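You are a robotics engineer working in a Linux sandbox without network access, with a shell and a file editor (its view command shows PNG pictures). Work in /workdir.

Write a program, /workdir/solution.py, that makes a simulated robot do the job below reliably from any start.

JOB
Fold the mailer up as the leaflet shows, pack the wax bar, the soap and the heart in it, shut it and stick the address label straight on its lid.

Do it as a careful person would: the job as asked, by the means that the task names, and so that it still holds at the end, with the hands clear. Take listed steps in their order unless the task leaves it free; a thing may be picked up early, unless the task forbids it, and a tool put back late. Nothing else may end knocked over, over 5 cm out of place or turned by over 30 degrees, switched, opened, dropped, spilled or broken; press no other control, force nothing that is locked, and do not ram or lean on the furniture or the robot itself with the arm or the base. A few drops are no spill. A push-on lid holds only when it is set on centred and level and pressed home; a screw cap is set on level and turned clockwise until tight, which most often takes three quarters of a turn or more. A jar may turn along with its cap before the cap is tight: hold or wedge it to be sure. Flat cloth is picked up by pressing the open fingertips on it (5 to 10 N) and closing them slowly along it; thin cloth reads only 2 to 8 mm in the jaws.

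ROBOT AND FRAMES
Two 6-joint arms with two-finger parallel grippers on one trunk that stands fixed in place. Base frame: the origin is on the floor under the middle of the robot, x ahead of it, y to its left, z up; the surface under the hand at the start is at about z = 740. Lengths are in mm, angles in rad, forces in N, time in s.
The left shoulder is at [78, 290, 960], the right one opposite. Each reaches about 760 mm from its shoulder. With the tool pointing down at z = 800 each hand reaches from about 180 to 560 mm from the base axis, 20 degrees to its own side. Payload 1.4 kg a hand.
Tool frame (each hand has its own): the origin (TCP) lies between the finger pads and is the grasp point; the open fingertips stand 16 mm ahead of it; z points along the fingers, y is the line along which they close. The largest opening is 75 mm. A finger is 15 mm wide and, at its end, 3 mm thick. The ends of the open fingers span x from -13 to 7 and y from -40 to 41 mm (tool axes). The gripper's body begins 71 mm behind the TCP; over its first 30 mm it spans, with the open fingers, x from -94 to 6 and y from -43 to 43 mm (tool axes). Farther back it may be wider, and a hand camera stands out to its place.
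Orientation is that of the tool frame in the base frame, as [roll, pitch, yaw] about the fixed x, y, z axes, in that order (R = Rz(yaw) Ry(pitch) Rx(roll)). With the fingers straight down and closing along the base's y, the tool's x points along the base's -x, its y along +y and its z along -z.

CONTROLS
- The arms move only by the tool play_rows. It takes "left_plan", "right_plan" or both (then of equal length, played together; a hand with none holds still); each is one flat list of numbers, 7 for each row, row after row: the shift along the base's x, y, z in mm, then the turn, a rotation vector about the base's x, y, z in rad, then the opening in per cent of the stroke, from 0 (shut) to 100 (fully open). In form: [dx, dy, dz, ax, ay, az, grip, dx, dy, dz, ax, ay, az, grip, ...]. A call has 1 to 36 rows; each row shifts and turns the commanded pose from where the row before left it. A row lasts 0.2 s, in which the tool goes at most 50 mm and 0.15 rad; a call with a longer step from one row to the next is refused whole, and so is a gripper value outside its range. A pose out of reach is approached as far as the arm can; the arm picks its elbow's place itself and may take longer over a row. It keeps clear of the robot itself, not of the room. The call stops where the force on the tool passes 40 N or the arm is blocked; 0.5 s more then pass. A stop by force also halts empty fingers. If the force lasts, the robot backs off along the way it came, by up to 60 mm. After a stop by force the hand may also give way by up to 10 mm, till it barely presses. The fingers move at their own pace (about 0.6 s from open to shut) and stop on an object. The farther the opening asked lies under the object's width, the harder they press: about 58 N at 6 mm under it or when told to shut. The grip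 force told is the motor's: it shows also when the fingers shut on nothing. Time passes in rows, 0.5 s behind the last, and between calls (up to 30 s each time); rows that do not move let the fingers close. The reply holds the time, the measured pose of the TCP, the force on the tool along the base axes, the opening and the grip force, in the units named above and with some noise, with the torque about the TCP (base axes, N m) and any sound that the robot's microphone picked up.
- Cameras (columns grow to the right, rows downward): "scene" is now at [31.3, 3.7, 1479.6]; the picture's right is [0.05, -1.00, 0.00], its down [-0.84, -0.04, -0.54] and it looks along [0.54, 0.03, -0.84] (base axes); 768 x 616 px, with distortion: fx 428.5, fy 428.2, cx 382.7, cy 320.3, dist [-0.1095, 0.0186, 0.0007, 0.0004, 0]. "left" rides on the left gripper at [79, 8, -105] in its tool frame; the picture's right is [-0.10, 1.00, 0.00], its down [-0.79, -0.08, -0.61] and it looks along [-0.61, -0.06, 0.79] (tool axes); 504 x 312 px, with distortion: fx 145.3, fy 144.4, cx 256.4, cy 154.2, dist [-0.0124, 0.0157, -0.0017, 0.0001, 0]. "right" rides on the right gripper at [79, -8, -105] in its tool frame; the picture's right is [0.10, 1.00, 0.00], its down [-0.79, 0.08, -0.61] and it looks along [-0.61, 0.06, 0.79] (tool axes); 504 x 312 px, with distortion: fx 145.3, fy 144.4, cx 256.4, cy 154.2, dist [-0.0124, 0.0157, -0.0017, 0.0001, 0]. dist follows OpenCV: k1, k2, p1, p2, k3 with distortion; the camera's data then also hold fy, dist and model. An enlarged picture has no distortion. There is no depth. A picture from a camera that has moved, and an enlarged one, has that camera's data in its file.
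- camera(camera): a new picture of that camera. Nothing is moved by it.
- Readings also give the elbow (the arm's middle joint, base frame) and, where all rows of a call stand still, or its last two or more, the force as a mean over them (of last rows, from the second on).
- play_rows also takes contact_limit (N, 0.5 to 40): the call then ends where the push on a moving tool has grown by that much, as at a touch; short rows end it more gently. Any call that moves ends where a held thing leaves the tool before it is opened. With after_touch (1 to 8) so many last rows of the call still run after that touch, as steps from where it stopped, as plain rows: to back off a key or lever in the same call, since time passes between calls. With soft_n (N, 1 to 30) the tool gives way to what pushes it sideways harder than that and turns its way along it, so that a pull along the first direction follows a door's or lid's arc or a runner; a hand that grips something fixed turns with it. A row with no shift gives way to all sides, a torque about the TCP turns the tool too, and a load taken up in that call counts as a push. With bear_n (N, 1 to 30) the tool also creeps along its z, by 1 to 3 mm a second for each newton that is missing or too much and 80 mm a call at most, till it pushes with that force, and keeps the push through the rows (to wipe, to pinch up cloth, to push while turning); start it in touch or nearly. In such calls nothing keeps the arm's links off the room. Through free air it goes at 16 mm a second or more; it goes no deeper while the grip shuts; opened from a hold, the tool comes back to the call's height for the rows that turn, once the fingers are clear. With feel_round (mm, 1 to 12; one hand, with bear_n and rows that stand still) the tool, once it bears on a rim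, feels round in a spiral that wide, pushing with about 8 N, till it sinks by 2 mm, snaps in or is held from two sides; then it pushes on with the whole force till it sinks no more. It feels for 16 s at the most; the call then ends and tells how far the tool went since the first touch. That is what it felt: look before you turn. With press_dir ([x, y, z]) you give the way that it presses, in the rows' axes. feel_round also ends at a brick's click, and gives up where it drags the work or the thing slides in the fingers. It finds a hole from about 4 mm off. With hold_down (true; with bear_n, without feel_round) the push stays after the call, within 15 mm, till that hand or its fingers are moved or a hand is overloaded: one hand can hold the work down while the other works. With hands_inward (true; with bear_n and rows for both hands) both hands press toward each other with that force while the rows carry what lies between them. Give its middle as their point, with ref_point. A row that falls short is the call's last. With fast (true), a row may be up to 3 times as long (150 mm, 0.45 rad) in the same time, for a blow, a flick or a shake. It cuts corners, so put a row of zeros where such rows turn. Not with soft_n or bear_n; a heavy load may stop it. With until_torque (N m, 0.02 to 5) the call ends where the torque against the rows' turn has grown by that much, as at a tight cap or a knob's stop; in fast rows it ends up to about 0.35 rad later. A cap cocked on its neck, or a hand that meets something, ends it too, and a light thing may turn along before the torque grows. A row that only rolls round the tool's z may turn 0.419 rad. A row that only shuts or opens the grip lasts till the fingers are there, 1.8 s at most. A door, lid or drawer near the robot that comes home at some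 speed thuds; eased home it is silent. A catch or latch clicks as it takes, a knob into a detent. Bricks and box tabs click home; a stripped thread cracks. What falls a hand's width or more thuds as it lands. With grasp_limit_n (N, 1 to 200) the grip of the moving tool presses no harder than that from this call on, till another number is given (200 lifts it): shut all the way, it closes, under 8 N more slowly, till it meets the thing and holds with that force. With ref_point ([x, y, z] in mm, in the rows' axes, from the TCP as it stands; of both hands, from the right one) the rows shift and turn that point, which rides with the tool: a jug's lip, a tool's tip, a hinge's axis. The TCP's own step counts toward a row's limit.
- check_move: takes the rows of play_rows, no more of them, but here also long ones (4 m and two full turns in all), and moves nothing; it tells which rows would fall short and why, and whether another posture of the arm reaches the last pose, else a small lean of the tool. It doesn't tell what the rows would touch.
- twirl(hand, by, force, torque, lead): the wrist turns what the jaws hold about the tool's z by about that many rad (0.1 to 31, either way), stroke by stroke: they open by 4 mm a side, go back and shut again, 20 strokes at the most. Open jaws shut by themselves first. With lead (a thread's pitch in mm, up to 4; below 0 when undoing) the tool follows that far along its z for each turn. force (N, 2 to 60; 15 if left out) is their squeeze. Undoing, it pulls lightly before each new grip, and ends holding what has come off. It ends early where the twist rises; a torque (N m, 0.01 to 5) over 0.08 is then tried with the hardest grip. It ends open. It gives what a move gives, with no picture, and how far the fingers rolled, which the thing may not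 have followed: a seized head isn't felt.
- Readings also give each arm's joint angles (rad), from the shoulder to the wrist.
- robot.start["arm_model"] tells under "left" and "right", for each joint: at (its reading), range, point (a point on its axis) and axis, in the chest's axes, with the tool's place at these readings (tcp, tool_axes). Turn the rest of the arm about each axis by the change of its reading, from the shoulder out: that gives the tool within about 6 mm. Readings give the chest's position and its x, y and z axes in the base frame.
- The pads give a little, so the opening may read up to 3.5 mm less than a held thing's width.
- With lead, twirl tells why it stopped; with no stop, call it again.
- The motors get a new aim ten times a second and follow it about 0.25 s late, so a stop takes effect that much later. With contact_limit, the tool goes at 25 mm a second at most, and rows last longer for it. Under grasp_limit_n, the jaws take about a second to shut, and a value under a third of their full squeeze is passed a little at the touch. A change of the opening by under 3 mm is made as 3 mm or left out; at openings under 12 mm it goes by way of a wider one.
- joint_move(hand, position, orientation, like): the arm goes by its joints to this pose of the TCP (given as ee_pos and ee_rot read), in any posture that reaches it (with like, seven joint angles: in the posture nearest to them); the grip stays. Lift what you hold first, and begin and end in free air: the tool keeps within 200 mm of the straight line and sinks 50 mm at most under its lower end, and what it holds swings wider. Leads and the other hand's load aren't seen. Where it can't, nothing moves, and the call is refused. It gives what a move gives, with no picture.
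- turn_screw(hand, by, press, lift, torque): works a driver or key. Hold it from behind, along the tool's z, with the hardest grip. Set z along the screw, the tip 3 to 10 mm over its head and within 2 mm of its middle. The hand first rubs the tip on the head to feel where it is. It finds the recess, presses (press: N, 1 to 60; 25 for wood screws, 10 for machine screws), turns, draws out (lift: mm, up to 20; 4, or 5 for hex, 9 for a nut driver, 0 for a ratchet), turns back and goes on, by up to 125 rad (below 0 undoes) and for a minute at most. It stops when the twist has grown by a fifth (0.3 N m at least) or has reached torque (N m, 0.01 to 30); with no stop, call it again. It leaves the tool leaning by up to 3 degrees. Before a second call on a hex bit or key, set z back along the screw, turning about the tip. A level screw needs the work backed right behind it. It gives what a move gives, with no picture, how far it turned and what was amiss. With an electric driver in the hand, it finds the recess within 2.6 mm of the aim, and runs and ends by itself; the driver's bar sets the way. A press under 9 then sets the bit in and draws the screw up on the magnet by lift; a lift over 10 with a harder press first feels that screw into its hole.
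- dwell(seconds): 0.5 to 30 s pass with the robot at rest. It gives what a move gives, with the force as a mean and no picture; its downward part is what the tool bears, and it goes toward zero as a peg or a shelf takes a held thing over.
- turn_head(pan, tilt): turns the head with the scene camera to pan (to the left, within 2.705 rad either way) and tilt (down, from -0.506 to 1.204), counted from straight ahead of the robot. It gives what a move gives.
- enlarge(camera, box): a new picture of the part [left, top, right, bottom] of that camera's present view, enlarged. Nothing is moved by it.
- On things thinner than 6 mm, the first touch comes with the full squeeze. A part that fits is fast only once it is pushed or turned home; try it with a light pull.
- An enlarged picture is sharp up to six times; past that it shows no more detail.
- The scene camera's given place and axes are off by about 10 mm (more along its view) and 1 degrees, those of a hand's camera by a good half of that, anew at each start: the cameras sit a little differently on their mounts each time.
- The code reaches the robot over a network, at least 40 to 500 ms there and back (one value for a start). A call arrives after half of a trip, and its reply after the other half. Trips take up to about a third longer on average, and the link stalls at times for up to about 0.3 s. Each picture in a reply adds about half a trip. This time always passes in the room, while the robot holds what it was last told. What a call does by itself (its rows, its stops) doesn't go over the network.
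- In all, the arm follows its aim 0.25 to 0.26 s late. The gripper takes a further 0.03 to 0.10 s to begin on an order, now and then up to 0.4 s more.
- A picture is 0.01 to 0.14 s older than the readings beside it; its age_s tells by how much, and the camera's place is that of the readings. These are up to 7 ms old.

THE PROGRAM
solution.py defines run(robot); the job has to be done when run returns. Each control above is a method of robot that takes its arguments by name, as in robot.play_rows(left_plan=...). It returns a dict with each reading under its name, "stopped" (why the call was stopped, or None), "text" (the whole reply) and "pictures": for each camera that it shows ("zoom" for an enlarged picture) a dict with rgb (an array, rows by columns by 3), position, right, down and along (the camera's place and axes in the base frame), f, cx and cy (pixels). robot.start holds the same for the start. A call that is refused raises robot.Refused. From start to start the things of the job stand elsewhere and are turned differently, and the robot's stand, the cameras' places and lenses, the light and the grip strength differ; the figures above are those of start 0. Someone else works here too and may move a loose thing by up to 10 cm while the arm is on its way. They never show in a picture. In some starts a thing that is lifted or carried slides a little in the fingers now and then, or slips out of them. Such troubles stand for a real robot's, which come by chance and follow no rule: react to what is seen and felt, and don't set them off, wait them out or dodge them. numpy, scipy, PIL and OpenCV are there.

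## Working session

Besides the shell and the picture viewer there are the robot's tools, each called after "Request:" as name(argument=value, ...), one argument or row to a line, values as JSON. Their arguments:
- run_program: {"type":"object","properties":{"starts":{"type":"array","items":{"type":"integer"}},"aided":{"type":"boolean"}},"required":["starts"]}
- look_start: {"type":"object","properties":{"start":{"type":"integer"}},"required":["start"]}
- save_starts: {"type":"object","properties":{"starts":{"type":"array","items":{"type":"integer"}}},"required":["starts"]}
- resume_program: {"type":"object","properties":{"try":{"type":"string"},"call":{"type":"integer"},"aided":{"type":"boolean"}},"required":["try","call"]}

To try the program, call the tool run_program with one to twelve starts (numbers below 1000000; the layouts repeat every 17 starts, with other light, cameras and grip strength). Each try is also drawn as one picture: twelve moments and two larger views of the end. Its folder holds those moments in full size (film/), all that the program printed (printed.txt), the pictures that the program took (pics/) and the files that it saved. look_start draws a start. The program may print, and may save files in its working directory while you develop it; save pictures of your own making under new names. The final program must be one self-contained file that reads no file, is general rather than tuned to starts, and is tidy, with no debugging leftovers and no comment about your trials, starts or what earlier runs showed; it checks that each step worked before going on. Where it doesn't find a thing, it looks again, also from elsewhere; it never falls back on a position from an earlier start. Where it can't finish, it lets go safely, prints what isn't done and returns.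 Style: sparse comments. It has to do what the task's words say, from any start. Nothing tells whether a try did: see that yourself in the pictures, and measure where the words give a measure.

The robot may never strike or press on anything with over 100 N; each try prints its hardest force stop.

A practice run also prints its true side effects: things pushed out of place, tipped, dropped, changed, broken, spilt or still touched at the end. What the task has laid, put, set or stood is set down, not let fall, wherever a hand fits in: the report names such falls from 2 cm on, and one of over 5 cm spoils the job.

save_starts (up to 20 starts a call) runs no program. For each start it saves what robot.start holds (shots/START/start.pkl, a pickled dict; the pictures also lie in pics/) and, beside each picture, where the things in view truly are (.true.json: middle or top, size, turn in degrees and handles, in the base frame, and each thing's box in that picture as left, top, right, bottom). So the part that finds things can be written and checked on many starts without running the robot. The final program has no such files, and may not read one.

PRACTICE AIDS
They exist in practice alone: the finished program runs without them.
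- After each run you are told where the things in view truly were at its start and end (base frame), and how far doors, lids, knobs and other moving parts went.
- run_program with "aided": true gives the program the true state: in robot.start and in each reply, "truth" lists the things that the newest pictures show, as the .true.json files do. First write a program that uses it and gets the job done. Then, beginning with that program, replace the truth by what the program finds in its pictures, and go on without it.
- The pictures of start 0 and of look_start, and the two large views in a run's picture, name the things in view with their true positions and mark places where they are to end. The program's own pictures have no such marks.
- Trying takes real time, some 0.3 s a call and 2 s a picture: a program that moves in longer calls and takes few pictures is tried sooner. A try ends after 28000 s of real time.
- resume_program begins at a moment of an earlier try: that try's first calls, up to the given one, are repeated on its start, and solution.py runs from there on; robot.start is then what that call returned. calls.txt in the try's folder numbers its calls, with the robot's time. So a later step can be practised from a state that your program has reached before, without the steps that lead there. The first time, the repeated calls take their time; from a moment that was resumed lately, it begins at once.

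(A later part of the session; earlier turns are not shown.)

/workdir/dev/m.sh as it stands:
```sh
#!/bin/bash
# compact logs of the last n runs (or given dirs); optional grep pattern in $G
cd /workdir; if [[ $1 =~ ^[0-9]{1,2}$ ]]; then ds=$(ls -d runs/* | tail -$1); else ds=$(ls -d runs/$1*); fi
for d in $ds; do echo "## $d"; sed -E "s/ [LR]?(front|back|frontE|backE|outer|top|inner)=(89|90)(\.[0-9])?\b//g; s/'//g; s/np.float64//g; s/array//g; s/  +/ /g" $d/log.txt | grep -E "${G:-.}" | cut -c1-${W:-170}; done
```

Request:
run_program(
  starts=[100,101,103,87,66,106,107,108,109,110,111,112],
  aided=true,
)

```text
start 100: the program ran to its end; ended at 891 s after 396 calls; force stops 0; side effects: none; picture: runs/091_start100/film.png
truly, at the start (base frame, mm): mailer middle [478.0, -89.0, 741.0], turned -35.0 degrees; wax bar middle [375.0, 274.0, 748.0], turned 34.0 degrees; mailer inside top [481.0, -86.0, 743.0], turned -35.0 degrees; soap middle [558.0, 378.0, 748.0], turned 45.0 degrees; heart middle [648.0, 253.0, 748.0], turned 164.0 degrees; address label middle [412.0, -371.0, 815.0], turned -126.0 degrees; label feeder middle [446.0, -394.0, 777.0], turned -126.0 degrees; mailer front wall middle [426.0, -163.0, 741.0], turned to 0.0 degrees (shut 90.0, open 0.0); mailer right front ear middle [526.0, -232.0, 741.0], turned to -0.0 degrees (shut 90.0, open 0.0); mailer left front ear middle [328.0, -92.0, 741.0], turned to -0.0 degrees (shut 90.0, open 0.0)
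truly, at the end (base frame, mm): mailer middle [390.0, -1.0, 741.0], turned -90.0 degrees; wax bar middle [462.0, 462.0, 748.0], turned 22.0 degrees; mailer inside top [394.0, -1.0, 743.0], turned -90.0 degrees; soap middle [558.0, 378.0, 748.0], turned 45.0 degrees; heart middle [352.0, 463.0, 748.0], turned 159.0 degrees; address label middle [412.0, -371.0, 815.0], turned -126.0 degrees; label feeder middle [446.0, -394.0, 777.0], turned -126.0 degrees; mailer right inner wall middle [390.0, -200.0, 742.0], turned to -0.0 degrees (shut 90.0, open 0.0); mailer right wall top middle [390.0, -166.0, 742.0], turned to -0.0 degrees (shut 90.0, open 0.0); mailer right lid wing middle [452.0, -111.0, 863.0], turned to 0.0 degrees (shut 90.0, open 0.0); mailer left lid wing middle [451.0, 110.0, 863.0], turned to 0.6 degrees (shut 90.0, open 0.0); mailer right outer wall middle [390.0, -131.0, 742.0], turned to 0.0 degrees (shut 90.0, open 0.0); mailer left wall top middle [390.0, 94.0, 805.0], turned to 88.6 degrees (shut 90.0, open 0.0); mailer right front ear middle [357.0, -94.0, 772.0], turned to 94.1 degrees (shut 90.0, open 0.0); mailer left outer wall middle [390.0, 98.0, 773.0], turned to 89.6 degrees (shut 90.0, open 0.0); mailer left inner wall middle [390.0, 91.0, 774.0], turned to 90.7 degrees (shut 90.0, open 0.0)
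truly, parts that move: mailer front wall turns from 90 (shut) to 0 (open) degrees: 0 at the start, 0 to 127.5 on the way, 90 at the end; mailer right front ear turns from 90 (shut) to 0 (open) degrees: -0 at the start, -0 to 161.6 on the way, 94.1 at the end; mailer left front ear turns from 90 (shut) to 0 (open) degrees: -0 at the start, -0 to 164.4 on the way, 89.5 at the end; mailer left outer wall turns from 90 (shut) to 0 (open) degrees: 0 at the start, 0 to 90.7 on the way, 89.6 at the end; mailer left back ear turns from 90 (shut) to 0 (open) degrees: 0 at the start, -51.3 to 159.9 on the way, 89.5 at the end; mailer back wall turns from 90 (shut) to 0 (open) degrees: -0 at the start, -0 to 153 on the way, 88.8 at the end; mailer left wall top turns from 90 (shut) to 0 (open) degrees: -0 at the start, -0 to 98.8 on the way, 88.6 at the end; mailer left inner wall turns from 90 (shut) to 0 (open) degrees: 0 at the start, 0 to 101.7 on the way, 90.7 at the end
Trouble: can't multiply sequence by non-int of type 'numpy.bool'
Trouble: can't multiply sequence by non-int of type 'numpy.bool'
Trouble: can't multiply sequence by non-int of type 'numpy.bool'
Trouble: can't multiply sequence by non-int of type 'numpy.bool'

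start 101: the program ran to its end; ended at 1043 s after 416 calls; force stops 0; side effects: none; picture: runs/091_start101/film.png
truly, at the start (base frame, mm): mailer middle [440.0, -240.0, 741.0], turned 32.0 degrees; wax bar middle [362.0, 147.0, 748.0], turned -152.0 degrees; mailer inside top [438.0, -236.0, 743.0], turned 32.0 degrees; soap middle [234.0, 158.0, 748.0], turned 97.0 degrees; heart middle [501.0, 98.0, 748.0], turned -107.0 degrees; address label middle [459.0, -469.0, 815.0], turned -84.0 degrees; mailer left back ear middle [290.0, -227.0, 741.0], turned to 0.0 degrees (shut 90.0, open 0.0); mailer left outer wall middle [330.0, -308.0, 741.0], turned to -0.0 degrees (shut 90.0, open 0.0); mailer back wall middle [393.0, -163.0, 741.0], turned to -0.0 degrees (shut 90.0, open 0.0); mailer left wall top middle [300.0, -326.0, 741.0], turned to 0.0 degrees (shut 90.0, open 0.0); mailer left lid wing middle [252.0, -144.0, 741.0], turned to 0.0 degrees (shut 90.0, open 0.0); mailer left inner wall middle [271.0, -344.0, 741.0], turned to 0.0 degrees (shut 90.0, open 0.0); mailer lid middle [346.0, -87.0, 741.0], turned to -0.0 degrees (shut 90.0, open 0.0); mailer left front ear middle [384.0, -379.0, 741.0], turned to -0.0 degrees (shut 90.0, open 0.0); mailer front wall middle [488.0, -317.0, 741.0], turned to 0.0 degrees (shut 90.0, open 0.0); mailer tuck flap middle [301.0, -14.0, 741.0], turned to -0.0 degrees (shut 90.0, open 0.0)
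truly, at the end (base frame, mm): mailer middle [407.0, -12.0, 741.0], turned -91.0 degrees; wax bar middle [580.0, 353.0, 748.0], turned -174.0 degrees; mailer inside top [411.0, -12.0, 743.0], turned -91.0 degrees; soap middle [577.0, 442.0, 748.0], turned -163.0 degrees; heart middle [379.0, 442.0, 748.0], turned -64.0 degrees; address label middle [459.0, -469.0, 815.0], turned -84.0 degrees; label feeder middle [500.0, -464.0, 777.0], turned -84.0 degrees; mailer right inner wall middle [401.0, -211.0, 742.0], turned to 0.0 degrees (shut 90.0, open 0.0); mailer right wall top middle [402.0, -177.0, 742.0], turned to 0.1 degrees (shut 90.0, open 0.0); mailer right lid wing middle [466.0, -124.0, 863.0], turned to 0.0 degrees (shut 90.0, open 0.0); mailer left lid wing middle [472.0, 97.0, 863.0], turned to 0.7 degrees (shut 90.0, open 0.0); mailer right outer wall middle [403.0, -142.0, 742.0], turned to 0.1 degrees (shut 90.0, open 0.0); mailer right front ear middle [371.0, -104.0, 772.0], turned to 95.1 degrees (shut 90.0, open 0.0); mailer left wall top middle [409.0, 83.0, 805.0], turned to 84.9 degrees (shut 90.0, open 0.0); mailer left front ear middle [376.0, 84.0, 772.0], turned to 89.5 degrees (shut 90.0, open 0.0); mailer left outer wall middle [409.0, 86.0, 773.0], turned to 89.6 degrees (shut 90.0, open 0.0)
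truly, parts that move: mailer left back ear turns from 90 (shut) to 0 (open) degrees: 0 at the start, -38.7 to 157.6 on the way, 89.5 at the end; mailer left outer wall turns from 90 (shut) to 0 (open) degrees: -0 at the start, -0 to 90.6 on the way, 89.6 at the end; mailer back wall turns from 90 (shut) to 0 (open) degrees: -0 at the start, -0 to 149.6 on the way, 88.5 at the end; mailer left wall top turns from 90 (shut) to 0 (open) degrees: 0 at the start, 0 to 98.8 on the way, 84.9 at the end; mailer left lid wing turns from 90 (shut) to 0 (open) degrees: 0 at the start, 0 to 1.3 on the way, 0.7 at the end; mailer left inner wall turns from 90 (shut) to 0 (open) degrees: 0 at the start, 0 to 109.9 on the way, 94.5 at the end; mailer lid turns from 90 (shut) to 0 (open) degrees: -0 at the start, -2.7 to 11.8 on the way, -0.3 at the end; mailer left front ear turns from 90 (shut) to 0 (open) degrees: -0 at the start, -0 to 166 on the way, 89.5 at the end
Trouble: can't multiply sequence by non-int of type 'numpy.bool'
Trouble: can't multiply sequence by non-int of type 'numpy.bool'
Trouble: can't multiply sequence by non-int of type 'numpy.bool'
Trouble: can't multiply sequence by non-int of type 'numpy.bool'

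start 103: the program ran to its end; ended at 1029 s after 411 calls; force stops 0; side effects: none; picture: runs/091_start103/film.png
truly, at the start (base frame, mm): mailer middle [442.0, -37.0, 741.0], turned 147.0 degrees; wax bar middle [554.0, 331.0, 748.0], turned -63.0 degrees; mailer inside top [440.0, -41.0, 743.0], turned 147.0 degrees; soap middle [393.0, 353.0, 748.0], turned 103.0 degrees; heart middle [680.0, 166.0, 748.0], turned -176.0 degrees; address label middle [445.0, -344.0, 815.0], turned -123.0 degrees; label feeder middle [479.0, -367.0, 777.0], turned -123.0 degrees; mailer right front ear middle [390.0, 104.0, 741.0], turned to -0.0 degrees (shut 90.0, open 0.0); mailer right inner wall middle [276.0, 72.0, 741.0], turned to -0.0 degrees (shut 90.0, open 0.0); mailer right wall top middle [304.0, 53.0, 741.0], turned to -0.0 degrees (shut 90.0, open 0.0); mailer right outer wall middle [334.0, 34.0, 741.0], turned to -0.0 degrees (shut 90.0, open 0.0); mailer tuck flap middle [297.0, -259.0, 741.0], turned to -0.0 degrees (shut 90.0, open 0.0); mailer left lid wing middle [436.0, -249.0, 741.0], turned to 0.0 degrees (shut 90.0, open 0.0); mailer front wall middle [492.0, 38.0, 741.0], turned to 0.0 degrees (shut 90.0, open 0.0); mailer right back ear middle [292.0, -45.0, 741.0], turned to 0.0 degrees (shut 90.0, open 0.0); mailer lid middle [344.0, -187.0, 741.0], turned to -0.0 degrees (shut 90.0, open 0.0)
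truly, at the end (base frame, mm): mailer middle [401.0, -3.0, 741.0], turned -91.0 degrees; wax bar middle [564.0, 363.0, 748.0], turned 7.0 degrees; mailer inside top [405.0, -3.0, 743.0], turned -91.0 degrees; soap middle [560.0, 453.0, 748.0], turned -161.0 degrees; heart middle [369.0, 463.0, 748.0], turned -105.0 degrees; address label middle [445.0, -344.0, 815.0], turned -123.0 degrees; label feeder middle [479.0, -367.0, 777.0], turned -123.0 degrees; mailer right inner wall middle [398.0, -202.0, 742.0], turned to 0.2 degrees (shut 90.0, open 0.0); mailer right wall top middle [398.0, -168.0, 742.0], turned to 0.3 degrees (shut 90.0, open 0.0); mailer right lid wing middle [462.0, -114.0, 863.0], turned to 0.0 degrees (shut 90.0, open 0.0); mailer left lid wing middle [465.0, 107.0, 863.0], turned to 1.4 degrees (shut 90.0, open 0.0); mailer right outer wall middle [399.0, -133.0, 742.0], turned to 0.1 degrees (shut 90.0, open 0.0); mailer left wall top middle [403.0, 92.0, 805.0], turned to 86.0 degrees (shut 90.0, open 0.0); mailer right front ear middle [367.0, -95.0, 772.0], turned to 95.0 degrees (shut 90.0, open 0.0); mailer left front ear middle [370.0, 93.0, 772.0], turned to 89.6 degrees (shut 90.0, open 0.0); mailer left outer wall middle [403.0, 96.0, 773.0], turned to 89.6 degrees (shut 90.0, open 0.0)
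truly, parts that move: mailer right front ear turns from 90 (shut) to 0 (open) degrees: -0 at the start, -4.2 to 162.7 on the way, 95 at the end; mailer right inner wall turns from 90 (shut) to 0 (open) degrees: -0 at the start, -0 to 0.2 on the way, 0.2 at the end; mailer right wall top turns from 90 (shut) to 0 (open) degrees: -0 at the start, -0 to 0.4 on the way, 0.3 at the end; mailer right outer wall turns from 90 (shut) to 0 (open) degrees: -0 at the start, -0 to 4 on the way, 0.1 at the end; mailer tuck flap turns from 90 (shut) to 0 (open) degrees: -0 at the start, -1.1 to 3.5 on the way, -0.6 at the end; mailer left lid wing turns from 90 (shut) to 0 (open) degrees: 0 at the start, 0 to 1.7 on the way, 1.4 at the end; mailer front wall turns from 90 (shut) to 0 (open) degrees: 0 at the start, 0 to 136.8 on the way, 89.9 at the end; mailer right back ear turns from 90 (shut) to 0 (open) degrees: 0 at the start, -22.8 to 157.7 on the way, 92.2 at the end
Trouble: can't multiply sequence by non-int of type 'numpy.bool'
Trouble: can't multiply sequence by non-int of type 'numpy.bool'
Trouble: can't multiply sequence by non-int of type 'numpy.bool'
Trouble: can't multiply sequence by non-int of type 'numpy.bool'

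start 87: the program ran to its end; ended at 1001 s after 409 calls; force stops 0; side effects: none; picture: runs/091_start87/film.png
truly, at the start (base frame, mm): mailer middle [341.0, -151.0, 741.0], turned -111.0 degrees; wax bar middle [430.0, 287.0, 748.0], turned 74.0 degrees; mailer inside top [344.0, -153.0, 743.0], turned -111.0 degrees; soap middle [629.0, 174.0, 748.0], turned 175.0 degrees; heart middle [536.0, 133.0, 748.0], turned -67.0 degrees; address label middle [305.0, -453.0, 815.0], turned -78.0 degrees; mailer front wall middle [256.0, -119.0, 741.0], turned to 0.0 degrees (shut 90.0, open 0.0); mailer right front ear middle [214.0, -232.0, 741.0], turned to -0.0 degrees (shut 90.0, open 0.0); mailer right outer wall middle [294.0, -273.0, 741.0], turned to -0.0 degrees (shut 90.0, open 0.0); mailer back wall middle [425.0, -184.0, 741.0], turned to -0.0 degrees (shut 90.0, open 0.0); mailer left front ear middle [301.0, -6.0, 741.0], turned to -0.0 degrees (shut 90.0, open 0.0); mailer right wall top middle [281.0, -305.0, 741.0], turned to 0.0 degrees (shut 90.0, open 0.0); mailer left outer wall middle [387.0, -30.0, 741.0], turned to -0.0 degrees (shut 90.0, open 0.0); mailer right back ear middle [380.0, -296.0, 741.0], turned to 0.0 degrees (shut 90.0, open 0.0); mailer right inner wall middle [269.0, -337.0, 741.0], turned to 0.0 degrees (shut 90.0, open 0.0); mailer left wall top middle [400.0, 3.0, 741.0], turned to 0.0 degrees (shut 90.0, open 0.0)
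truly, at the end (base frame, mm): mailer middle [392.0, -1.0, 741.0], turned -90.0 degrees; wax bar middle [550.0, 461.0, 748.0], turned 19.0 degrees; mailer inside top [396.0, -1.0, 743.0], turned -90.0 degrees; soap middle [553.0, 370.0, 748.0], turned -172.0 degrees; heart middle [351.0, 455.0, 748.0], turned -65.0 degrees; address label middle [305.0, -453.0, 815.0], turned -78.0 degrees; label feeder middle [345.0, -445.0, 777.0], turned -78.0 degrees; mailer right inner wall middle [392.0, -200.0, 742.0], turned to 0.0 degrees (shut 90.0, open 0.0); mailer right wall top middle [392.0, -165.0, 742.0], turned to 0.1 degrees (shut 90.0, open 0.0); mailer right lid wing middle [454.0, -111.0, 863.0], turned to 0.0 degrees (shut 90.0, open 0.0); mailer left lid wing middle [454.0, 110.0, 863.0], turned to 0.8 degrees (shut 90.0, open 0.0); mailer right outer wall middle [392.0, -131.0, 742.0], turned to 0.2 degrees (shut 90.0, open 0.0); mailer right front ear middle [358.0, -93.0, 773.0], turned to 94.5 degrees (shut 90.0, open 0.0); mailer left wall top middle [392.0, 95.0, 805.0], turned to 86.5 degrees (shut 90.0, open 0.0); mailer left front ear middle [358.0, 95.0, 773.0], turned to 89.6 degrees (shut 90.0, open 0.0); mailer left outer wall middle [392.0, 98.0, 773.0], turned to 89.6 degrees (shut 90.0, open 0.0)
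truly, parts that move: mailer front wall turns from 90 (shut) to 0 (open) degrees: 0 at the start, 0 to 130.3 on the way, 87.5 at the end; mailer right front ear turns from 90 (shut) to 0 (open) degrees: -0 at the start, -0 to 161.8 on the way, 94.5 at the end; mailer right outer wall turns from 90 (shut) to 0 (open) degrees: -0 at the start, -0 to 3.6 on the way, 0.2 at the end; mailer back wall turns from 90 (shut) to 0 (open) degrees: -0 at the start, -0 to 152.9 on the way, 88.6 at the end; mailer left front ear turns from 90 (shut) to 0 (open) degrees: -0 at the start, -0 to 169.2 on the way, 89.6 at the end; mailer right wall top turns from 90 (shut) to 0 (open) degrees: 0 at the start, 0 to 0.2 on the way, 0.1 at the end; mailer left outer wall turns from 90 (shut) to 0 (open) degrees: -0 at the start, -0 to 90.8 on the way, 89.6 at the end; mailer right back ear turns from 90 (shut) to 0 (open) degrees: 0 at the start, -50.9 to 158 on the way, 92.4 at the end
Trouble: can't multiply sequence by non-int of type 'numpy.bool'
Trouble: can't multiply sequence by non-int of type 'numpy.bool'
Trouble: can't multiply sequence by non-int of type 'numpy.bool'
Trouble: can't multiply sequence by non-int of type 'numpy.bool'

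start 66: the program ran to its end; ended at 854 s after 399 calls; force stops 0; side effects: none; picture: runs/091_start66/film.png
truly, at the start (base frame, mm): mailer middle [478.0, -89.0, 741.0], turned -35.0 degrees; wax bar middle [375.0, 274.0, 748.0], turned 34.0 degrees; mailer inside top [481.0, -86.0, 743.0], turned -35.0 degrees; soap middle [558.0, 378.0, 748.0], turned 45.0 degrees; heart middle [648.0, 253.0, 748.0], turned 164.0 degrees; address label middle [412.0, -371.0, 815.0], turned -126.0 degrees; mailer left front ear middle [328.0, -92.0, 741.0], turned to -0.0 degrees (shut 90.0, open 0.0); mailer front wall middle [426.0, -163.0, 741.0], turned to 0.0 degrees (shut 90.0, open 0.0); mailer left outer wall middle [372.0, -14.0, 741.0], turned to 0.0 degrees (shut 90.0, open 0.0); mailer left inner wall middle [316.0, 26.0, 741.0], turned to 0.0 degrees (shut 90.0, open 0.0); mailer left back ear middle [431.0, 54.0, 741.0], turned to 0.0 degrees (shut 90.0, open 0.0); mailer left lid wing middle [492.0, 122.0, 741.0], turned to 0.0 degrees (shut 90.0, open 0.0); mailer left wall top middle [344.0, 6.0, 741.0], turned to -0.0 degrees (shut 90.0, open 0.0); mailer right front ear middle [526.0, -232.0, 741.0], turned to -0.0 degrees (shut 90.0, open 0.0); mailer back wall middle [531.0, -15.0, 741.0], turned to -0.0 degrees (shut 90.0, open 0.0); label feeder middle [446.0, -394.0, 777.0], turned -126.0 degrees
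truly, at the end (base frame, mm): mailer middle [396.0, 7.0, 741.0], turned -89.0 degrees; wax bar middle [556.0, 373.0, 748.0], turned 8.0 degrees; mailer inside top [400.0, 7.0, 743.0], turned -89.0 degrees; soap middle [461.0, 498.0, 748.0], turned 8.0 degrees; heart middle [469.0, 459.0, 758.0], turned 161.0 degrees; address label middle [412.0, -371.0, 815.0], turned -126.0 degrees; label feeder middle [446.0, -394.0, 777.0], turned -126.0 degrees; mailer right inner wall middle [399.0, -192.0, 742.0], turned to 0.0 degrees (shut 90.0, open 0.0); mailer right wall top middle [399.0, -158.0, 742.0], turned to 0.1 degrees (shut 90.0, open 0.0); mailer left lid wing middle [458.0, 118.0, 863.0], turned to 0.7 degrees (shut 90.0, open 0.0); mailer right lid wing middle [461.0, -102.0, 863.0], turned to 0.0 degrees (shut 90.0, open 0.0); mailer left wall top middle [395.0, 102.0, 805.0], turned to 82.7 degrees (shut 90.0, open 0.0); mailer left front ear middle [361.0, 102.0, 773.0], turned to 89.5 degrees (shut 90.0, open 0.0); mailer right outer wall middle [398.0, -123.0, 742.0], turned to 0.2 degrees (shut 90.0, open 0.0); mailer right front ear middle [364.0, -86.0, 773.0], turned to 94.2 degrees (shut 90.0, open 0.0); mailer left outer wall middle [395.0, 106.0, 773.0], turned to 89.6 degrees (shut 90.0, open 0.0)
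truly, parts that move: mailer left front ear turns from 90 (shut) to 0 (open) degrees: -0 at the start, -2.1 to 168.6 on the way, 89.5 at the end; mailer front wall turns from 90 (shut) to 0 (open) degrees: 0 at the start, 0 to 135.4 on the way, 87.8 at the end; mailer left outer wall turns from 90 (shut) to 0 (open) degrees: 0 at the start, 0 to 90.7 on the way, 89.6 at the end; mailer left inner wall turns from 90 (shut) to 0 (open) degrees: 0 at the start, 0 to 109.9 on the way, 96.6 at the end; mailer left back ear turns from 90 (shut) to 0 (open) degrees: 0 at the start, -49.4 to 161.7 on the way, 89.5 at the end; mailer left lid wing turns from 90 (shut) to 0 (open) degrees: 0 at the start, 0 to 0.7 on the way, 0.7 at the end; mailer left wall top turns from 90 (shut) to 0 (open) degrees: -0 at the start, -0 to 96.4 on the way, 82.7 at the end; mailer right front ear turns from 90 (shut) to 0 (open) degrees: -0 at the start, -2.1 to 162.4 on the way, 94.2 at the end
Trouble: can't multiply sequence by non-int of type 'numpy.bool'
Trouble: can't multiply sequence by non-int of type 'numpy.bool'
Trouble: can't multiply sequence by non-int of type 'numpy.bool'
Trouble: can't multiply sequence by non-int of type 'numpy.bool'

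start 106: the program ran to its end; ended at 918 s after 384 calls; force stops 0; side effects: none; picture: runs/091_start106/film.png
truly, at the start (base frame, mm): mailer middle [386.0, -65.0, 741.0], turned -15.0 degrees; wax bar middle [228.0, 449.0, 748.0], turned -87.0 degrees; mailer inside top [387.0, -61.0, 743.0], turned -15.0 degrees; soap middle [506.0, 306.0, 748.0], turned 0.0 degrees; heart middle [272.0, 282.0, 748.0], turned 176.0 degrees; address label middle [385.0, -379.0, 815.0], turned -63.0 degrees; mailer left outer wall middle [261.0, -33.0, 741.0], turned to -0.0 degrees (shut 90.0, open 0.0); mailer left wall top middle [227.0, -24.0, 741.0], turned to 0.0 degrees (shut 90.0, open 0.0); mailer left front ear middle [247.0, -121.0, 741.0], turned to -0.0 degrees (shut 90.0, open 0.0); mailer left inner wall middle [194.0, -15.0, 741.0], turned to 0.0 degrees (shut 90.0, open 0.0); mailer left back ear middle [291.0, 51.0, 741.0], turned to 0.0 degrees (shut 90.0, open 0.0); mailer front wall middle [364.0, -153.0, 741.0], turned to 0.0 degrees (shut 90.0, open 0.0); mailer back wall middle [409.0, 23.0, 741.0], turned to -0.0 degrees (shut 90.0, open 0.0); mailer left lid wing middle [325.0, 137.0, 741.0], turned to 0.0 degrees (shut 90.0, open 0.0); mailer lid middle [431.0, 108.0, 741.0], turned to -0.0 degrees (shut 90.0, open 0.0); mailer right outer wall middle [512.0, -98.0, 741.0], turned to -0.0 degrees (shut 90.0, open 0.0)
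truly, at the end (base frame, mm): mailer middle [406.0, -1.0, 741.0], turned -90.0 degrees; wax bar middle [228.0, 449.0, 748.0], turned -87.0 degrees; mailer inside top [410.0, -1.0, 743.0], turned -90.0 degrees; soap middle [564.0, 460.0, 748.0], turned 18.0 degrees; heart middle [581.0, 370.0, 748.0], turned 102.0 degrees; address label middle [385.0, -379.0, 815.0], turned -63.0 degrees; label feeder middle [422.0, -361.0, 777.0], turned -63.0 degrees; mailer right inner wall middle [406.0, -201.0, 742.0], turned to 0.2 degrees (shut 90.0, open 0.0); mailer right wall top middle [406.0, -166.0, 742.0], turned to 0.4 degrees (shut 90.0, open 0.0); mailer right lid wing middle [469.0, -112.0, 863.0], turned to 0.0 degrees (shut 90.0, open 0.0); mailer left lid wing middle [468.0, 109.0, 863.0], turned to 0.6 degrees (shut 90.0, open 0.0); mailer right outer wall middle [406.0, -131.0, 742.0], turned to 0.1 degrees (shut 90.0, open 0.0); mailer left wall top middle [406.0, 94.0, 805.0], turned to 83.9 degrees (shut 90.0, open 0.0); mailer right front ear middle [372.0, -94.0, 773.0], turned to 94.5 degrees (shut 90.0, open 0.0); mailer left front ear middle [372.0, 94.0, 773.0], turned to 89.5 degrees (shut 90.0, open 0.0); mailer left outer wall middle [406.0, 97.0, 773.0], turned to 89.6 degrees (shut 90.0, open 0.0)
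truly, parts that move: mailer left outer wall turns from 90 (shut) to 0 (open) degrees: -0 at the start, -0 to 90.6 on the way, 89.6 at the end; mailer left wall top turns from 90 (shut) to 0 (open) degrees: 0 at the start, 0 to 95.2 on the way, 83.9 at the end; mailer left front ear turns from 90 (shut) to 0 (open) degrees: -0 at the start, -4.4 to 164.6 on the way, 89.5 at the end; mailer left inner wall turns from 90 (shut) to 0 (open) degrees: 0 at the start, 0 to 107.9 on the way, 95.5 at the end; mailer left back ear turns from 90 (shut) to 0 (open) degrees: 0 at the start, -40.3 to 158.3 on the way, 89.8 at the end; mailer front wall turns from 90 (shut) to 0 (open) degrees: 0 at the start, 0 to 136.9 on the way, 87.9 at the end; mailer back wall turns from 90 (shut) to 0 (open) degrees: -0 at the start, -0 to 150.1 on the way, 88.5 at the end; mailer left lid wing turns from 90 (shut) to 0 (open) degrees: 0 at the start, 0 to 0.6 on the way, 0.6 at the end
Trouble: can't multiply sequence by non-int of type 'numpy.bool'
Trouble: can't multiply sequence by non-int of type 'numpy.bool'
Trouble: can't multiply sequence by non-int of type 'numpy.bool'
Trouble: can't multiply sequence by non-int of type 'numpy.bool'

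start 107: the program ran to its end; ended at 930 s after 418 calls; force stops 0; side effects: none; picture: runs/091_start107/film.png
truly, at the start (base frame, mm): mailer middle [488.0, -163.0, 741.0], turned -131.0 degrees; wax bar middle [506.0, 145.0, 748.0], turned 171.0 degrees; mailer inside top [491.0, -166.0, 743.0], turned -131.0 degrees; soap middle [401.0, 175.0, 748.0], turned 46.0 degrees; heart middle [485.0, 307.0, 748.0], turned 180.0 degrees; address label middle [353.0, -499.0, 815.0], turned -85.0 degrees; label feeder middle [394.0, -495.0, 777.0], turned -85.0 degrees; mailer right inner wall middle [357.0, -313.0, 741.0], turned to 0.0 degrees (shut 90.0, open 0.0); mailer right wall top middle [380.0, -287.0, 741.0], turned to 0.0 degrees (shut 90.0, open 0.0); mailer right back ear middle [476.0, -313.0, 741.0], turned to 0.0 degrees (shut 90.0, open 0.0); mailer right outer wall middle [403.0, -261.0, 741.0], turned to -0.0 degrees (shut 90.0, open 0.0); mailer right lid wing middle [552.0, -364.0, 741.0], turned to 0.0 degrees (shut 90.0, open 0.0); mailer right front ear middle [341.0, -196.0, 741.0], turned to -0.0 degrees (shut 90.0, open 0.0)
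truly, at the end (base frame, mm): mailer middle [409.0, 8.0, 741.0], turned -88.0 degrees; wax bar middle [466.0, 465.0, 748.0], turned -159.0 degrees; mailer inside top [413.0, 9.0, 743.0], turned -88.0 degrees; soap middle [566.0, 377.0, 748.0], turned 10.0 degrees; heart middle [569.0, 470.0, 748.0], turned 107.0 degrees; address label middle [353.0, -499.0, 815.0], turned -85.0 degrees; label feeder middle [394.0, -495.0, 777.0], turned -85.0 degrees; mailer right inner wall middle [416.0, -191.0, 742.0], turned to 0.1 degrees (shut 90.0, open 0.0); mailer right wall top middle [414.0, -156.0, 742.0], turned to 0.2 degrees (shut 90.0, open 0.0); mailer left lid wing middle [468.0, 121.0, 863.0], turned to 1.3 degrees (shut 90.0, open 0.0); mailer left wall top middle [406.0, 104.0, 805.0], turned to 84.5 degrees (shut 90.0, open 0.0); mailer right lid wing middle [476.0, -100.0, 863.0], turned to 0.0 degrees (shut 90.0, open 0.0); mailer left front ear middle [372.0, 102.0, 773.0], turned to 89.5 degrees (shut 90.0, open 0.0); mailer right front ear middle [378.0, -89.0, 773.0], turned to 87.6 degrees (shut 90.0, open 0.0); mailer right outer wall middle [413.0, -121.0, 742.0], turned to 0.1 degrees (shut 90.0, open 0.0); mailer left outer wall middle [406.0, 107.0, 773.0], turned to 89.6 degrees (shut 90.0, open 0.0)
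truly, parts that move: mailer right inner wall turns from 90 (shut) to 0 (open) degrees: 0 at the start, 0 to 0.1 on the way, 0.1 at the end; mailer right wall top turns from 90 (shut) to 0 (open) degrees: 0 at the start, 0 to 0.2 on the way, 0.2 at the end; mailer right back ear turns from 90 (shut) to 0 (open) degrees: 0 at the start, -45.8 to 152.9 on the way, 88.8 at the end; mailer right outer wall turns from 90 (shut) to 0 (open) degrees: -0 at the start, -0 to 3.3 on the way, 0.1 at the end; mailer right lid wing turns from 90 (shut) to 0 (open) degrees: 0 at the start, 0 to 0 on the way, 0 at the end; mailer right front ear turns from 90 (shut) to 0 (open) degrees: -0 at the start, -1.1 to 161.4 on the way, 87.6 at the end; mailer front wall turns from 90 (shut) to 0 (open) degrees: 0 at the start, 0 to 134.8 on the way, 87.4 at the end; mailer left front ear turns from 90 (shut) to 0 (open) degrees: -0 at the start, -1.1 to 167.1 on the way, 89.5 at the end
Trouble: can't multiply sequence by non-int of type 'numpy.bool'
Trouble: can't multiply sequence by non-int of type 'numpy.bool'
Trouble: can't multiply sequence by non-int of type 'numpy.bool'
Trouble: can't multiply sequence by non-int of type 'numpy.bool'

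start 108: the program ran to its end; ended at 911 s after 410 calls; force stops 0; side effects: none; picture: runs/091_start108/film.png
truly, at the start (base frame, mm): mailer middle [511.0, -165.0, 741.0], turned -28.0 degrees; wax bar middle [430.0, 254.0, 748.0], turned -119.0 degrees; mailer inside top [512.0, -161.0, 743.0], turned -28.0 degrees; soap middle [452.0, 426.0, 748.0], turned 150.0 degrees; heart middle [585.0, 244.0, 748.0], turned 115.0 degrees; address label middle [503.0, -386.0, 815.0], turned -93.0 degrees; label feeder middle [544.0, -389.0, 777.0], turned -93.0 degrees; mailer front wall middle [469.0, -245.0, 741.0], turned to 0.0 degrees (shut 90.0, open 0.0); mailer right front ear middle [576.0, -300.0, 741.0], turned to -0.0 degrees (shut 90.0, open 0.0); mailer left front ear middle [362.0, -187.0, 741.0], turned to -0.0 degrees (shut 90.0, open 0.0)
truly, at the end (base frame, mm): mailer middle [405.0, -4.0, 741.0], turned -91.0 degrees; wax bar middle [570.0, 359.0, 748.0], turned -172.0 degrees; mailer inside top [409.0, -4.0, 743.0], turned -91.0 degrees; soap middle [562.0, 450.0, 748.0], turned -163.0 degrees; heart middle [386.0, 456.0, 748.0], turned 118.0 degrees; address label middle [503.0, -386.0, 815.0], turned -93.0 degrees; label feeder middle [544.0, -389.0, 777.0], turned -93.0 degrees; mailer right inner wall middle [403.0, -203.0, 742.0], turned to 0.0 degrees (shut 90.0, open 0.0); mailer right wall top middle [403.0, -169.0, 742.0], turned to 0.1 degrees (shut 90.0, open 0.0); mailer left lid wing middle [467.0, 106.0, 863.0], turned to 1.4 degrees (shut 90.0, open 0.0); mailer right lid wing middle [466.0, -115.0, 863.0], turned to 0.0 degrees (shut 90.0, open 0.0); mailer left wall top middle [405.0, 92.0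, 805.0], turned to 80.5 degrees (shut 90.0, open 0.0); mailer left front ear middle [372.0, 92.0, 772.0], turned to 89.6 degrees (shut 90.0, open 0.0); mailer right outer wall middle [403.0, -134.0, 742.0], turned to 0.3 degrees (shut 90.0, open 0.0); mailer right front ear middle [370.0, -97.0, 772.0], turned to 93.6 degrees (shut 90.0, open 0.0); mailer left outer wall middle [405.0, 95.0, 773.0], turned to 89.6 degrees (shut 90.0, open 0.0)
truly, parts that move: mailer front wall turns from 90 (shut) to 0 (open) degrees: 0 at the start, 0 to 135.3 on the way, 88.3 at the end; mailer right front ear turns from 90 (shut) to 0 (open) degrees: -0 at the start, -1.9 to 161.4 on the way, 93.6 at the end; mailer left front ear turns from 90 (shut) to 0 (open) degrees: -0 at the start, -1.9 to 170.4 on the way, 89.6 at the end; mailer left outer wall turns from 90 (shut) to 0 (open) degrees: -0 at the start, -0 to 90.7 on the way, 89.6 at the end; mailer left back ear turns from 90 (shut) to 0 (open) degrees: 0 at the start, -39.7 to 159.5 on the way, 89.7 at the end; mailer left lid wing turns from 90 (shut) to 0 (open) degrees: 0 at the start, 0 to 1.6 on the way, 1.4 at the end; mailer left wall top turns from 90 (shut) to 0 (open) degrees: 0 at the start, 0 to 93.6 on the way, 80.5 at the end; mailer left inner wall turns from 90 (shut) to 0 (open) degrees: 0 at the start, 0 to 110 on the way, 98.8 at the end
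Trouble: can't multiply sequence by non-int of type 'numpy.bool'
Trouble: can't multiply sequence by non-int of type 'numpy.bool'
Trouble: can't multiply sequence by non-int of type 'numpy.bool'
Trouble: can't multiply sequence by non-int of type 'numpy.bool'

start 109: the program ran to its end; ended at 865 s after 415 calls; force stops 0; side effects: none; picture: runs/091_start109/film.png
truly, at the start (base frame, mm): mailer middle [342.0, -128.0, 741.0], turned -85.0 degrees; wax bar middle [244.0, 293.0, 748.0], turned -137.0 degrees; mailer inside top [346.0, -127.0, 743.0], turned -85.0 degrees; soap middle [425.0, 130.0, 748.0], turned -104.0 degrees; heart middle [386.0, 315.0, 748.0], turned 47.0 degrees; address label middle [440.0, -376.0, 815.0], turned -116.0 degrees; mailer left inner wall middle [327.0, 71.0, 741.0], turned to 0.0 degrees (shut 90.0, open 0.0); mailer left wall top middle [329.0, 37.0, 741.0], turned to 0.0 degrees (shut 90.0, open 0.0); mailer left outer wall middle [332.0, 2.0, 741.0], turned to -0.0 degrees (shut 90.0, open 0.0); mailer front wall middle [252.0, -135.0, 741.0], turned to 0.0 degrees (shut 90.0, open 0.0); mailer left front ear middle [244.0, -14.0, 741.0], turned to -0.0 degrees (shut 90.0, open 0.0); mailer left back ear middle [422.0, 0.0, 741.0], turned to 0.0 degrees (shut 90.0, open 0.0); mailer right front ear middle [263.0, -255.0, 741.0], turned to -0.0 degrees (shut 90.0, open 0.0); mailer back wall middle [433.0, -120.0, 741.0], turned to -0.0 degrees (shut 90.0, open 0.0); mailer right outer wall middle [353.0, -257.0, 741.0], turned to -0.0 degrees (shut 90.0, open 0.0); mailer right wall top middle [355.0, -292.0, 741.0], turned to 0.0 degrees (shut 90.0, open 0.0)
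truly, at the end (base frame, mm): mailer middle [403.0, 8.0, 741.0], turned -88.0 degrees; wax bar middle [462.0, 470.0, 748.0], turned 123.0 degrees; mailer inside top [407.0, 8.0, 743.0], turned -88.0 degrees; soap middle [556.0, 379.0, 748.0], turned 9.0 degrees; heart middle [563.0, 475.0, 748.0], turned 110.0 degrees; address label middle [440.0, -376.0, 815.0], turned -116.0 degrees; label feeder middle [477.0, -394.0, 777.0], turned -116.0 degrees; mailer right inner wall middle [410.0, -191.0, 742.0], turned to 0.0 degrees (shut 90.0, open 0.0); mailer right wall top middle [408.0, -157.0, 742.0], turned to 0.2 degrees (shut 90.0, open 0.0); mailer right lid wing middle [469.0, -101.0, 863.0], turned to 0.1 degrees (shut 90.0, open 0.0); mailer left lid wing middle [461.0, 120.0, 863.0], turned to 1.4 degrees (shut 90.0, open 0.0); mailer left wall top middle [399.0, 103.0, 805.0], turned to 82.2 degrees (shut 90.0, open 0.0); mailer right outer wall middle [407.0, -122.0, 742.0], turned to 0.2 degrees (shut 90.0, open 0.0); mailer right front ear middle [372.0, -87.0, 773.0], turned to 92.9 degrees (shut 90.0, open 0.0); mailer left front ear middle [365.0, 101.0, 773.0], turned to 89.5 degrees (shut 90.0, open 0.0); mailer left outer wall middle [399.0, 106.0, 773.0], turned to 89.6 degrees (shut 90.0, open 0.0)
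truly, parts that move: mailer left inner wall turns from 90 (shut) to 0 (open) degrees: 0 at the start, 0 to 104 on the way, 97.1 at the end; mailer left wall top turns from 90 (shut) to 0 (open) degrees: 0 at the start, 0 to 91.6 on the way, 82.2 at the end; mailer left outer wall turns from 90 (shut) to 0 (open) degrees: -0 at the start, -0 to 90.7 on the way, 89.6 at the end; mailer front wall turns from 90 (shut) to 0 (open) degrees: 0 at the start, 0 to 135.5 on the way, 87.4 at the end; mailer left front ear turns from 90 (shut) to 0 (open) degrees: -0 at the start, -2.3 to 169.7 on the way, 89.5 at the end; mailer left back ear turns from 90 (shut) to 0 (open) degrees: 0 at the start, -42.6 to 155.6 on the way, 89.6 at the end; mailer right front ear turns from 90 (shut) to 0 (open) degrees: -0 at the start, -2.3 to 162 on the way, 92.9 at the end; mailer back wall turns from 90 (shut) to 0 (open) degrees: -0 at the start, -0 to 150.7 on the way, 88.4 at the end
Trouble: can't multiply sequence by non-int of type 'numpy.bool'
Trouble: can't multiply sequence by non-int of type 'numpy.bool'
Trouble: can't multiply sequence by non-int of type 'numpy.bool'
Trouble: can't multiply sequence by non-int of type 'numpy.bool'

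start 110: the program ran to its end; ended at 1009 s after 423 calls; force stops 0; side effects: none; picture: runs/091_start110/film.png
truly, at the start (base frame, mm): mailer middle [425.0, 112.0, 741.0], turned 169.0 degrees; wax bar middle [229.0, 258.0, 748.0], turned 154.0 degrees; mailer inside top [424.0, 108.0, 743.0], turned 169.0 degrees; soap middle [326.0, 401.0, 748.0], turned 155.0 degrees; heart middle [485.0, 354.0, 748.0], turned 171.0 degrees; address label middle [312.0, -362.0, 815.0], turned -90.0 degrees; mailer right lid wing middle [282.0, -44.0, 741.0], turned to 0.0 degrees (shut 90.0, open 0.0); mailer right back ear middle [289.0, 47.0, 741.0], turned to 0.0 degrees (shut 90.0, open 0.0); mailer lid middle [391.0, -64.0, 741.0], turned to -0.0 degrees (shut 90.0, open 0.0); mailer back wall middle [408.0, 23.0, 741.0], turned to -0.0 degrees (shut 90.0, open 0.0); mailer tuck flap middle [375.0, -148.0, 741.0], turned to -0.0 degrees (shut 90.0, open 0.0); mailer right front ear middle [323.0, 222.0, 741.0], turned to -0.0 degrees (shut 90.0, open 0.0); mailer right outer wall middle [298.0, 137.0, 741.0], turned to -0.0 degrees (shut 90.0, open 0.0); mailer right wall top middle [263.0, 143.0, 741.0], turned to 0.0 degrees (shut 90.0, open 0.0); mailer right inner wall middle [230.0, 150.0, 741.0], turned to 0.0 degrees (shut 90.0, open 0.0); mailer left lid wing middle [499.0, -86.0, 741.0], turned to 0.0 degrees (shut 90.0, open 0.0)
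truly, at the end (base frame, mm): mailer middle [400.0, 5.0, 741.0], turned -89.0 degrees; wax bar middle [366.0, 459.0, 748.0], turned 168.0 degrees; mailer inside top [404.0, 5.0, 743.0], turned -89.0 degrees; soap middle [551.0, 463.0, 748.0], turned -161.0 degrees; heart middle [566.0, 373.0, 748.0], turned 99.0 degrees; address label middle [312.0, -362.0, 815.0], turned -90.0 degrees; label feeder middle [353.0, -361.0, 777.0], turned -90.0 degrees; mailer right inner wall middle [404.0, -194.0, 742.0], turned to 0.0 degrees (shut 90.0, open 0.0); mailer right wall top middle [403.0, -160.0, 742.0], turned to 0.1 degrees (shut 90.0, open 0.0); mailer left lid wing middle [460.0, 116.0, 863.0], turned to 0.7 degrees (shut 90.0, open 0.0); mailer right lid wing middle [464.0, -104.0, 863.0], turned to 0.1 degrees (shut 90.0, open 0.0); mailer left wall top middle [398.0, 100.0, 805.0], turned to 83.3 degrees (shut 90.0, open 0.0); mailer left front ear middle [365.0, 99.0, 772.0], turned to 89.6 degrees (shut 90.0, open 0.0); mailer right outer wall middle [402.0, -125.0, 742.0], turned to 0.0 degrees (shut 90.0, open 0.0); mailer right front ear middle [368.0, -88.0, 772.0], turned to 94.6 degrees (shut 90.0, open 0.0); mailer left outer wall middle [398.0, 103.0, 773.0], turned to 89.6 degrees (shut 90.0, open 0.0)
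truly, parts that move: mailer right lid wing turns from 90 (shut) to 0 (open) degrees: 0 at the start, 0 to 0.1 on the way, 0.1 at the end; mailer right back ear turns from 90 (shut) to 0 (open) degrees: 0 at the start, -11.9 to 157.2 on the way, 91.8 at the end; mailer lid turns from 90 (shut) to 0 (open) degrees: -0 at the start, -0.8 to 11.6 on the way, 0.1 at the end; mailer back wall turns from 90 (shut) to 0 (open) degrees: -0 at the start, -0 to 147.1 on the way, 88.5 at the end; mailer tuck flap turns from 90 (shut) to 0 (open) degrees: -0 at the start, -0.9 to 3.5 on the way, 0.1 at the end; mailer right front ear turns from 90 (shut) to 0 (open) degrees: -0 at the start, -4.7 to 161.8 on the way, 94.6 at the end; mailer right outer wall turns from 90 (shut) to 0 (open) degrees: -0 at the start, -0 to 3.8 on the way, 0 at the end; mailer right wall top turns from 90 (shut) to 0 (open) degrees: 0 at the start, 0 to 0.2 on the way, 0.1 at the end
Trouble: can't multiply sequence by non-int of type 'numpy.bool'
Trouble: can't multiply sequence by non-int of type 'numpy.bool'
Trouble: can't multiply sequence by non-int of type 'numpy.bool'
Trouble: can't multiply sequence by non-int of type 'numpy.bool'

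start 111: the program ran to its end; ended at 906 s after 393 calls; force stops 1, the hardest at 40 N; side effects: none; picture: runs/091_start111/film.png
truly, at the start (base frame, mm): mailer middle [396.0, -49.0, 741.0], turned -78.0 degrees; wax bar middle [411.0, 388.0, 748.0], turned -70.0 degrees; mailer inside top [400.0, -48.0, 743.0], turned -78.0 degrees; soap middle [561.0, 380.0, 748.0], turned -51.0 degrees; heart middle [442.0, 232.0, 748.0], turned -10.0 degrees; address label middle [577.0, -362.0, 815.0], turned -81.0 degrees; mailer front wall middle [307.0, -67.0, 741.0], turned to 0.0 degrees (shut 90.0, open 0.0); mailer left inner wall middle [354.0, 146.0, 741.0], turned to 0.0 degrees (shut 90.0, open 0.0); mailer right front ear middle [334.0, -186.0, 741.0], turned to -0.0 degrees (shut 90.0, open 0.0); mailer left wall top middle [361.0, 113.0, 741.0], turned to 0.0 degrees (shut 90.0, open 0.0); mailer right outer wall middle [423.0, -176.0, 741.0], turned to -0.0 degrees (shut 90.0, open 0.0); mailer left outer wall middle [368.0, 79.0, 741.0], turned to -0.0 degrees (shut 90.0, open 0.0); mailer right wall top middle [430.0, -210.0, 741.0], turned to 0.0 degrees (shut 90.0, open 0.0); mailer left back ear middle [458.0, 89.0, 741.0], turned to 0.0 degrees (shut 90.0, open 0.0); mailer left front ear middle [283.0, 51.0, 741.0], turned to -0.0 degrees (shut 90.0, open 0.0); mailer right inner wall middle [437.0, -243.0, 741.0], turned to 0.0 degrees (shut 90.0, open 0.0)
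truly, at the end (base frame, mm): mailer middle [403.0, -2.0, 741.0], turned -90.0 degrees; wax bar middle [473.0, 458.0, 748.0], turned 23.0 degrees; mailer inside top [407.0, -2.0, 743.0], turned -90.0 degrees; soap middle [561.0, 380.0, 748.0], turned -51.0 degrees; heart middle [383.0, 463.0, 748.0], turned 118.0 degrees; address label middle [577.0, -362.0, 815.0], turned -81.0 degrees; mailer right inner wall middle [402.0, -201.0, 742.0], turned to 0.1 degrees (shut 90.0, open 0.0); mailer right wall top middle [402.0, -167.0, 742.0], turned to 0.1 degrees (shut 90.0, open 0.0); mailer right lid wing middle [465.0, -113.0, 863.0], turned to 0.0 degrees (shut 90.0, open 0.0); mailer left lid wing middle [466.0, 108.0, 863.0], turned to 0.7 degrees (shut 90.0, open 0.0); mailer right outer wall middle [402.0, -132.0, 742.0], turned to 0.0 degrees (shut 90.0, open 0.0); mailer right front ear middle [369.0, -95.0, 772.0], turned to 94.1 degrees (shut 90.0, open 0.0); mailer left wall top middle [404.0, 93.0, 805.0], turned to 84.8 degrees (shut 90.0, open 0.0); label feeder middle [617.0, -355.0, 777.0], turned -81.0 degrees; mailer left outer wall middle [404.0, 97.0, 773.0], turned to 89.6 degrees (shut 90.0, open 0.0); mailer left inner wall middle [404.0, 90.0, 774.0], turned to 94.5 degrees (shut 90.0, open 0.0)
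truly, parts that move: mailer front wall turns from 90 (shut) to 0 (open) degrees: 0 at the start, 0 to 131.6 on the way, 89.3 at the end; mailer left inner wall turns from 90 (shut) to 0 (open) degrees: 0 at the start, -0.1 to 108.7 on the way, 94.5 at the end; mailer right front ear turns from 90 (shut) to 0 (open) degrees: -0 at the start, -0 to 161.4 on the way, 94.1 at the end; mailer left wall top turns from 90 (shut) to 0 (open) degrees: 0 at the start, -0.1 to 96.4 on the way, 84.8 at the end; mailer right outer wall turns from 90 (shut) to 0 (open) degrees: -0 at the start, -0 to 3.8 on the way, 0 at the end; mailer left outer wall turns from 90 (shut) to 0 (open) degrees: -0 at the start, -0 to 90.6 on the way, 89.6 at the end; mailer right wall top turns from 90 (shut) to 0 (open) degrees: 0 at the start, 0 to 0.2 on the way, 0.1 at the end; mailer left back ear turns from 90 (shut) to 0 (open) degrees: 0 at the start, -44.5 to 160 on the way, 89.7 at the end
Trouble: can't multiply sequence by non-int of type 'numpy.bool'
Trouble: can't multiply sequence by non-int of type 'numpy.bool'
Trouble: can't multiply sequence by non-int of type 'numpy.bool'
Trouble: can't multiply sequence by non-int of type 'numpy.bool'

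start 112: the program ran to its end; ended at 907 s after 416 calls; force stops 0; side effects: none; picture: runs/091_start112/film.png
truly, at the start (base frame, mm): mailer middle [456.0, -146.0, 741.0], turned 42.0 degrees; wax bar middle [503.0, 406.0, 748.0], turned -159.0 degrees; mailer inside top [453.0, -143.0, 743.0], turned 42.0 degrees; soap middle [525.0, 119.0, 748.0], turned -34.0 degrees; heart middle [564.0, 238.0, 748.0], turned -161.0 degrees; address label middle [437.0, -408.0, 815.0], turned -79.0 degrees; mailer left back ear middle [306.0, -160.0, 741.0], turned to 0.0 degrees (shut 90.0, open 0.0); mailer left outer wall middle [359.0, -233.0, 741.0], turned to -0.0 degrees (shut 90.0, open 0.0); mailer left wall top middle [333.0, -256.0, 741.0], turned to 0.0 degrees (shut 90.0, open 0.0); mailer back wall middle [396.0, -78.0, 741.0], turned to -0.0 degrees (shut 90.0, open 0.0); mailer left inner wall middle [307.0, -279.0, 741.0], turned to 0.0 degrees (shut 90.0, open 0.0); mailer left lid wing middle [254.0, -85.0, 741.0], turned to 0.0 degrees (shut 90.0, open 0.0); mailer left front ear middle [425.0, -293.0, 741.0], turned to -0.0 degrees (shut 90.0, open 0.0); mailer lid middle [337.0, -12.0, 741.0], turned to -0.0 degrees (shut 90.0, open 0.0); mailer front wall middle [516.0, -213.0, 741.0], turned to 0.0 degrees (shut 90.0, open 0.0); mailer right back ear middle [487.0, 1.0, 741.0], turned to 0.0 degrees (shut 90.0, open 0.0)
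truly, at the end (base frame, mm): mailer middle [387.0, -3.0, 741.0], turned -91.0 degrees; wax bar middle [547.0, 455.0, 748.0], turned -164.0 degrees; mailer inside top [391.0, -4.0, 743.0], turned -91.0 degrees; soap middle [357.0, 457.0, 748.0], turned 27.0 degrees; heart middle [554.0, 370.0, 748.0], turned -128.0 degrees; address label middle [437.0, -408.0, 815.0], turned -79.0 degrees; label feeder middle [477.0, -400.0, 777.0], turned -79.0 degrees; mailer right inner wall middle [384.0, -203.0, 742.0], turned to -0.0 degrees (shut 90.0, open 0.0); mailer right wall top middle [384.0, -168.0, 742.0], turned to 0.0 degrees (shut 90.0, open 0.0); mailer right lid wing middle [447.0, -115.0, 863.0], turned to 0.0 degrees (shut 90.0, open 0.0); mailer left lid wing middle [450.0, 106.0, 863.0], turned to 1.4 degrees (shut 90.0, open 0.0); mailer right outer wall middle [385.0, -133.0, 742.0], turned to 0.0 degrees (shut 90.0, open 0.0); mailer left wall top middle [388.0, 92.0, 805.0], turned to 84.4 degrees (shut 90.0, open 0.0); mailer right front ear middle [352.0, -96.0, 772.0], turned to 94.8 degrees (shut 90.0, open 0.0); mailer left front ear middle [354.0, 92.0, 772.0], turned to 89.5 degrees (shut 90.0, open 0.0); mailer left outer wall middle [388.0, 95.0, 773.0], turned to 89.6 degrees (shut 90.0, open 0.0)
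truly, parts that move: mailer left back ear turns from 90 (shut) to 0 (open) degrees: 0 at the start, -53.5 to 157.2 on the way, 89.5 at the end; mailer left outer wall turns from 90 (shut) to 0 (open) degrees: -0 at the start, -0 to 90.7 on the way, 89.6 at the end; mailer left wall top turns from 90 (shut) to 0 (open) degrees: 0 at the start, 0 to 98.3 on the way, 84.4 at the end; mailer back wall turns from 90 (shut) to 0 (open) degrees: -0 at the start, -0 to 153.6 on the way, 88.6 at the end; mailer left inner wall turns from 90 (shut) to 0 (open) degrees: 0 at the start, 0 to 110.8 on the way, 94.9 at the end; mailer left lid wing turns from 90 (shut) to 0 (open) degrees: 0 at the start, 0 to 1.8 on the way, 1.4 at the end; mailer left front ear turns from 90 (shut) to 0 (open) degrees: -0 at the start, -0 to 169.9 on the way, 89.5 at the end; mailer lid turns from 90 (shut) to 0 (open) degrees: -0 at the start, -9.1 to 11.5 on the way, -0.4 at the end
Trouble: can't multiply sequence by non-int of type 'numpy.bool'
Trouble: can't multiply sequence by non-int of type 'numpy.bool'
Trouble: can't multiply sequence by non-int of type 'numpy.bool'
Trouble: can't multiply sequence by non-int of type 'numpy.bool'
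```

```bash
cd /workdir && grep -n 'upright' src/main.py && G='RETRY [^c]|STOP|CATCH|LOWROOM [0-9]{3}' W=150 dev/m.sh 091
```

```text
94:        upright = ["front ear", "back ear"] + ["outer", "top", "inner"] * b.rig.clicked
95:        b.mailer = b.mailer.bent({b.name(part): 90 for part in upright})
## runs/091_start100
 STOP 280 stopped in row 2 (left hand): the held thing left the tool; the commanded pose is now the measured one
 STOP 284 stopped in row 1 (left hand): the held thing left the tool; the commanded pose is now the measured one
## runs/091_start101
## runs/091_start103
 STOP 297 stopped in row 2 (left hand): the held thing left the tool; the commanded pose is now the measured one
## runs/091_start106
## runs/091_start107
## runs/091_start108
## runs/091_start109
## runs/091_start110
 STOP 311 stopped in row 1 (left hand): the held thing left the tool; the commanded pose is now the measured one
## runs/091_start111
 STOP 310 stopped in row 8 (left hand): the force on the tool passed its limit at 40 N (the readings are from after the stop); the commanded pose is n
## runs/091_start112
 STOP 297 stopped in row 2 (left hand): the held thing left the tool; the commanded pose is now the measured one
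## runs/091_start66
## runs/091_start87
```

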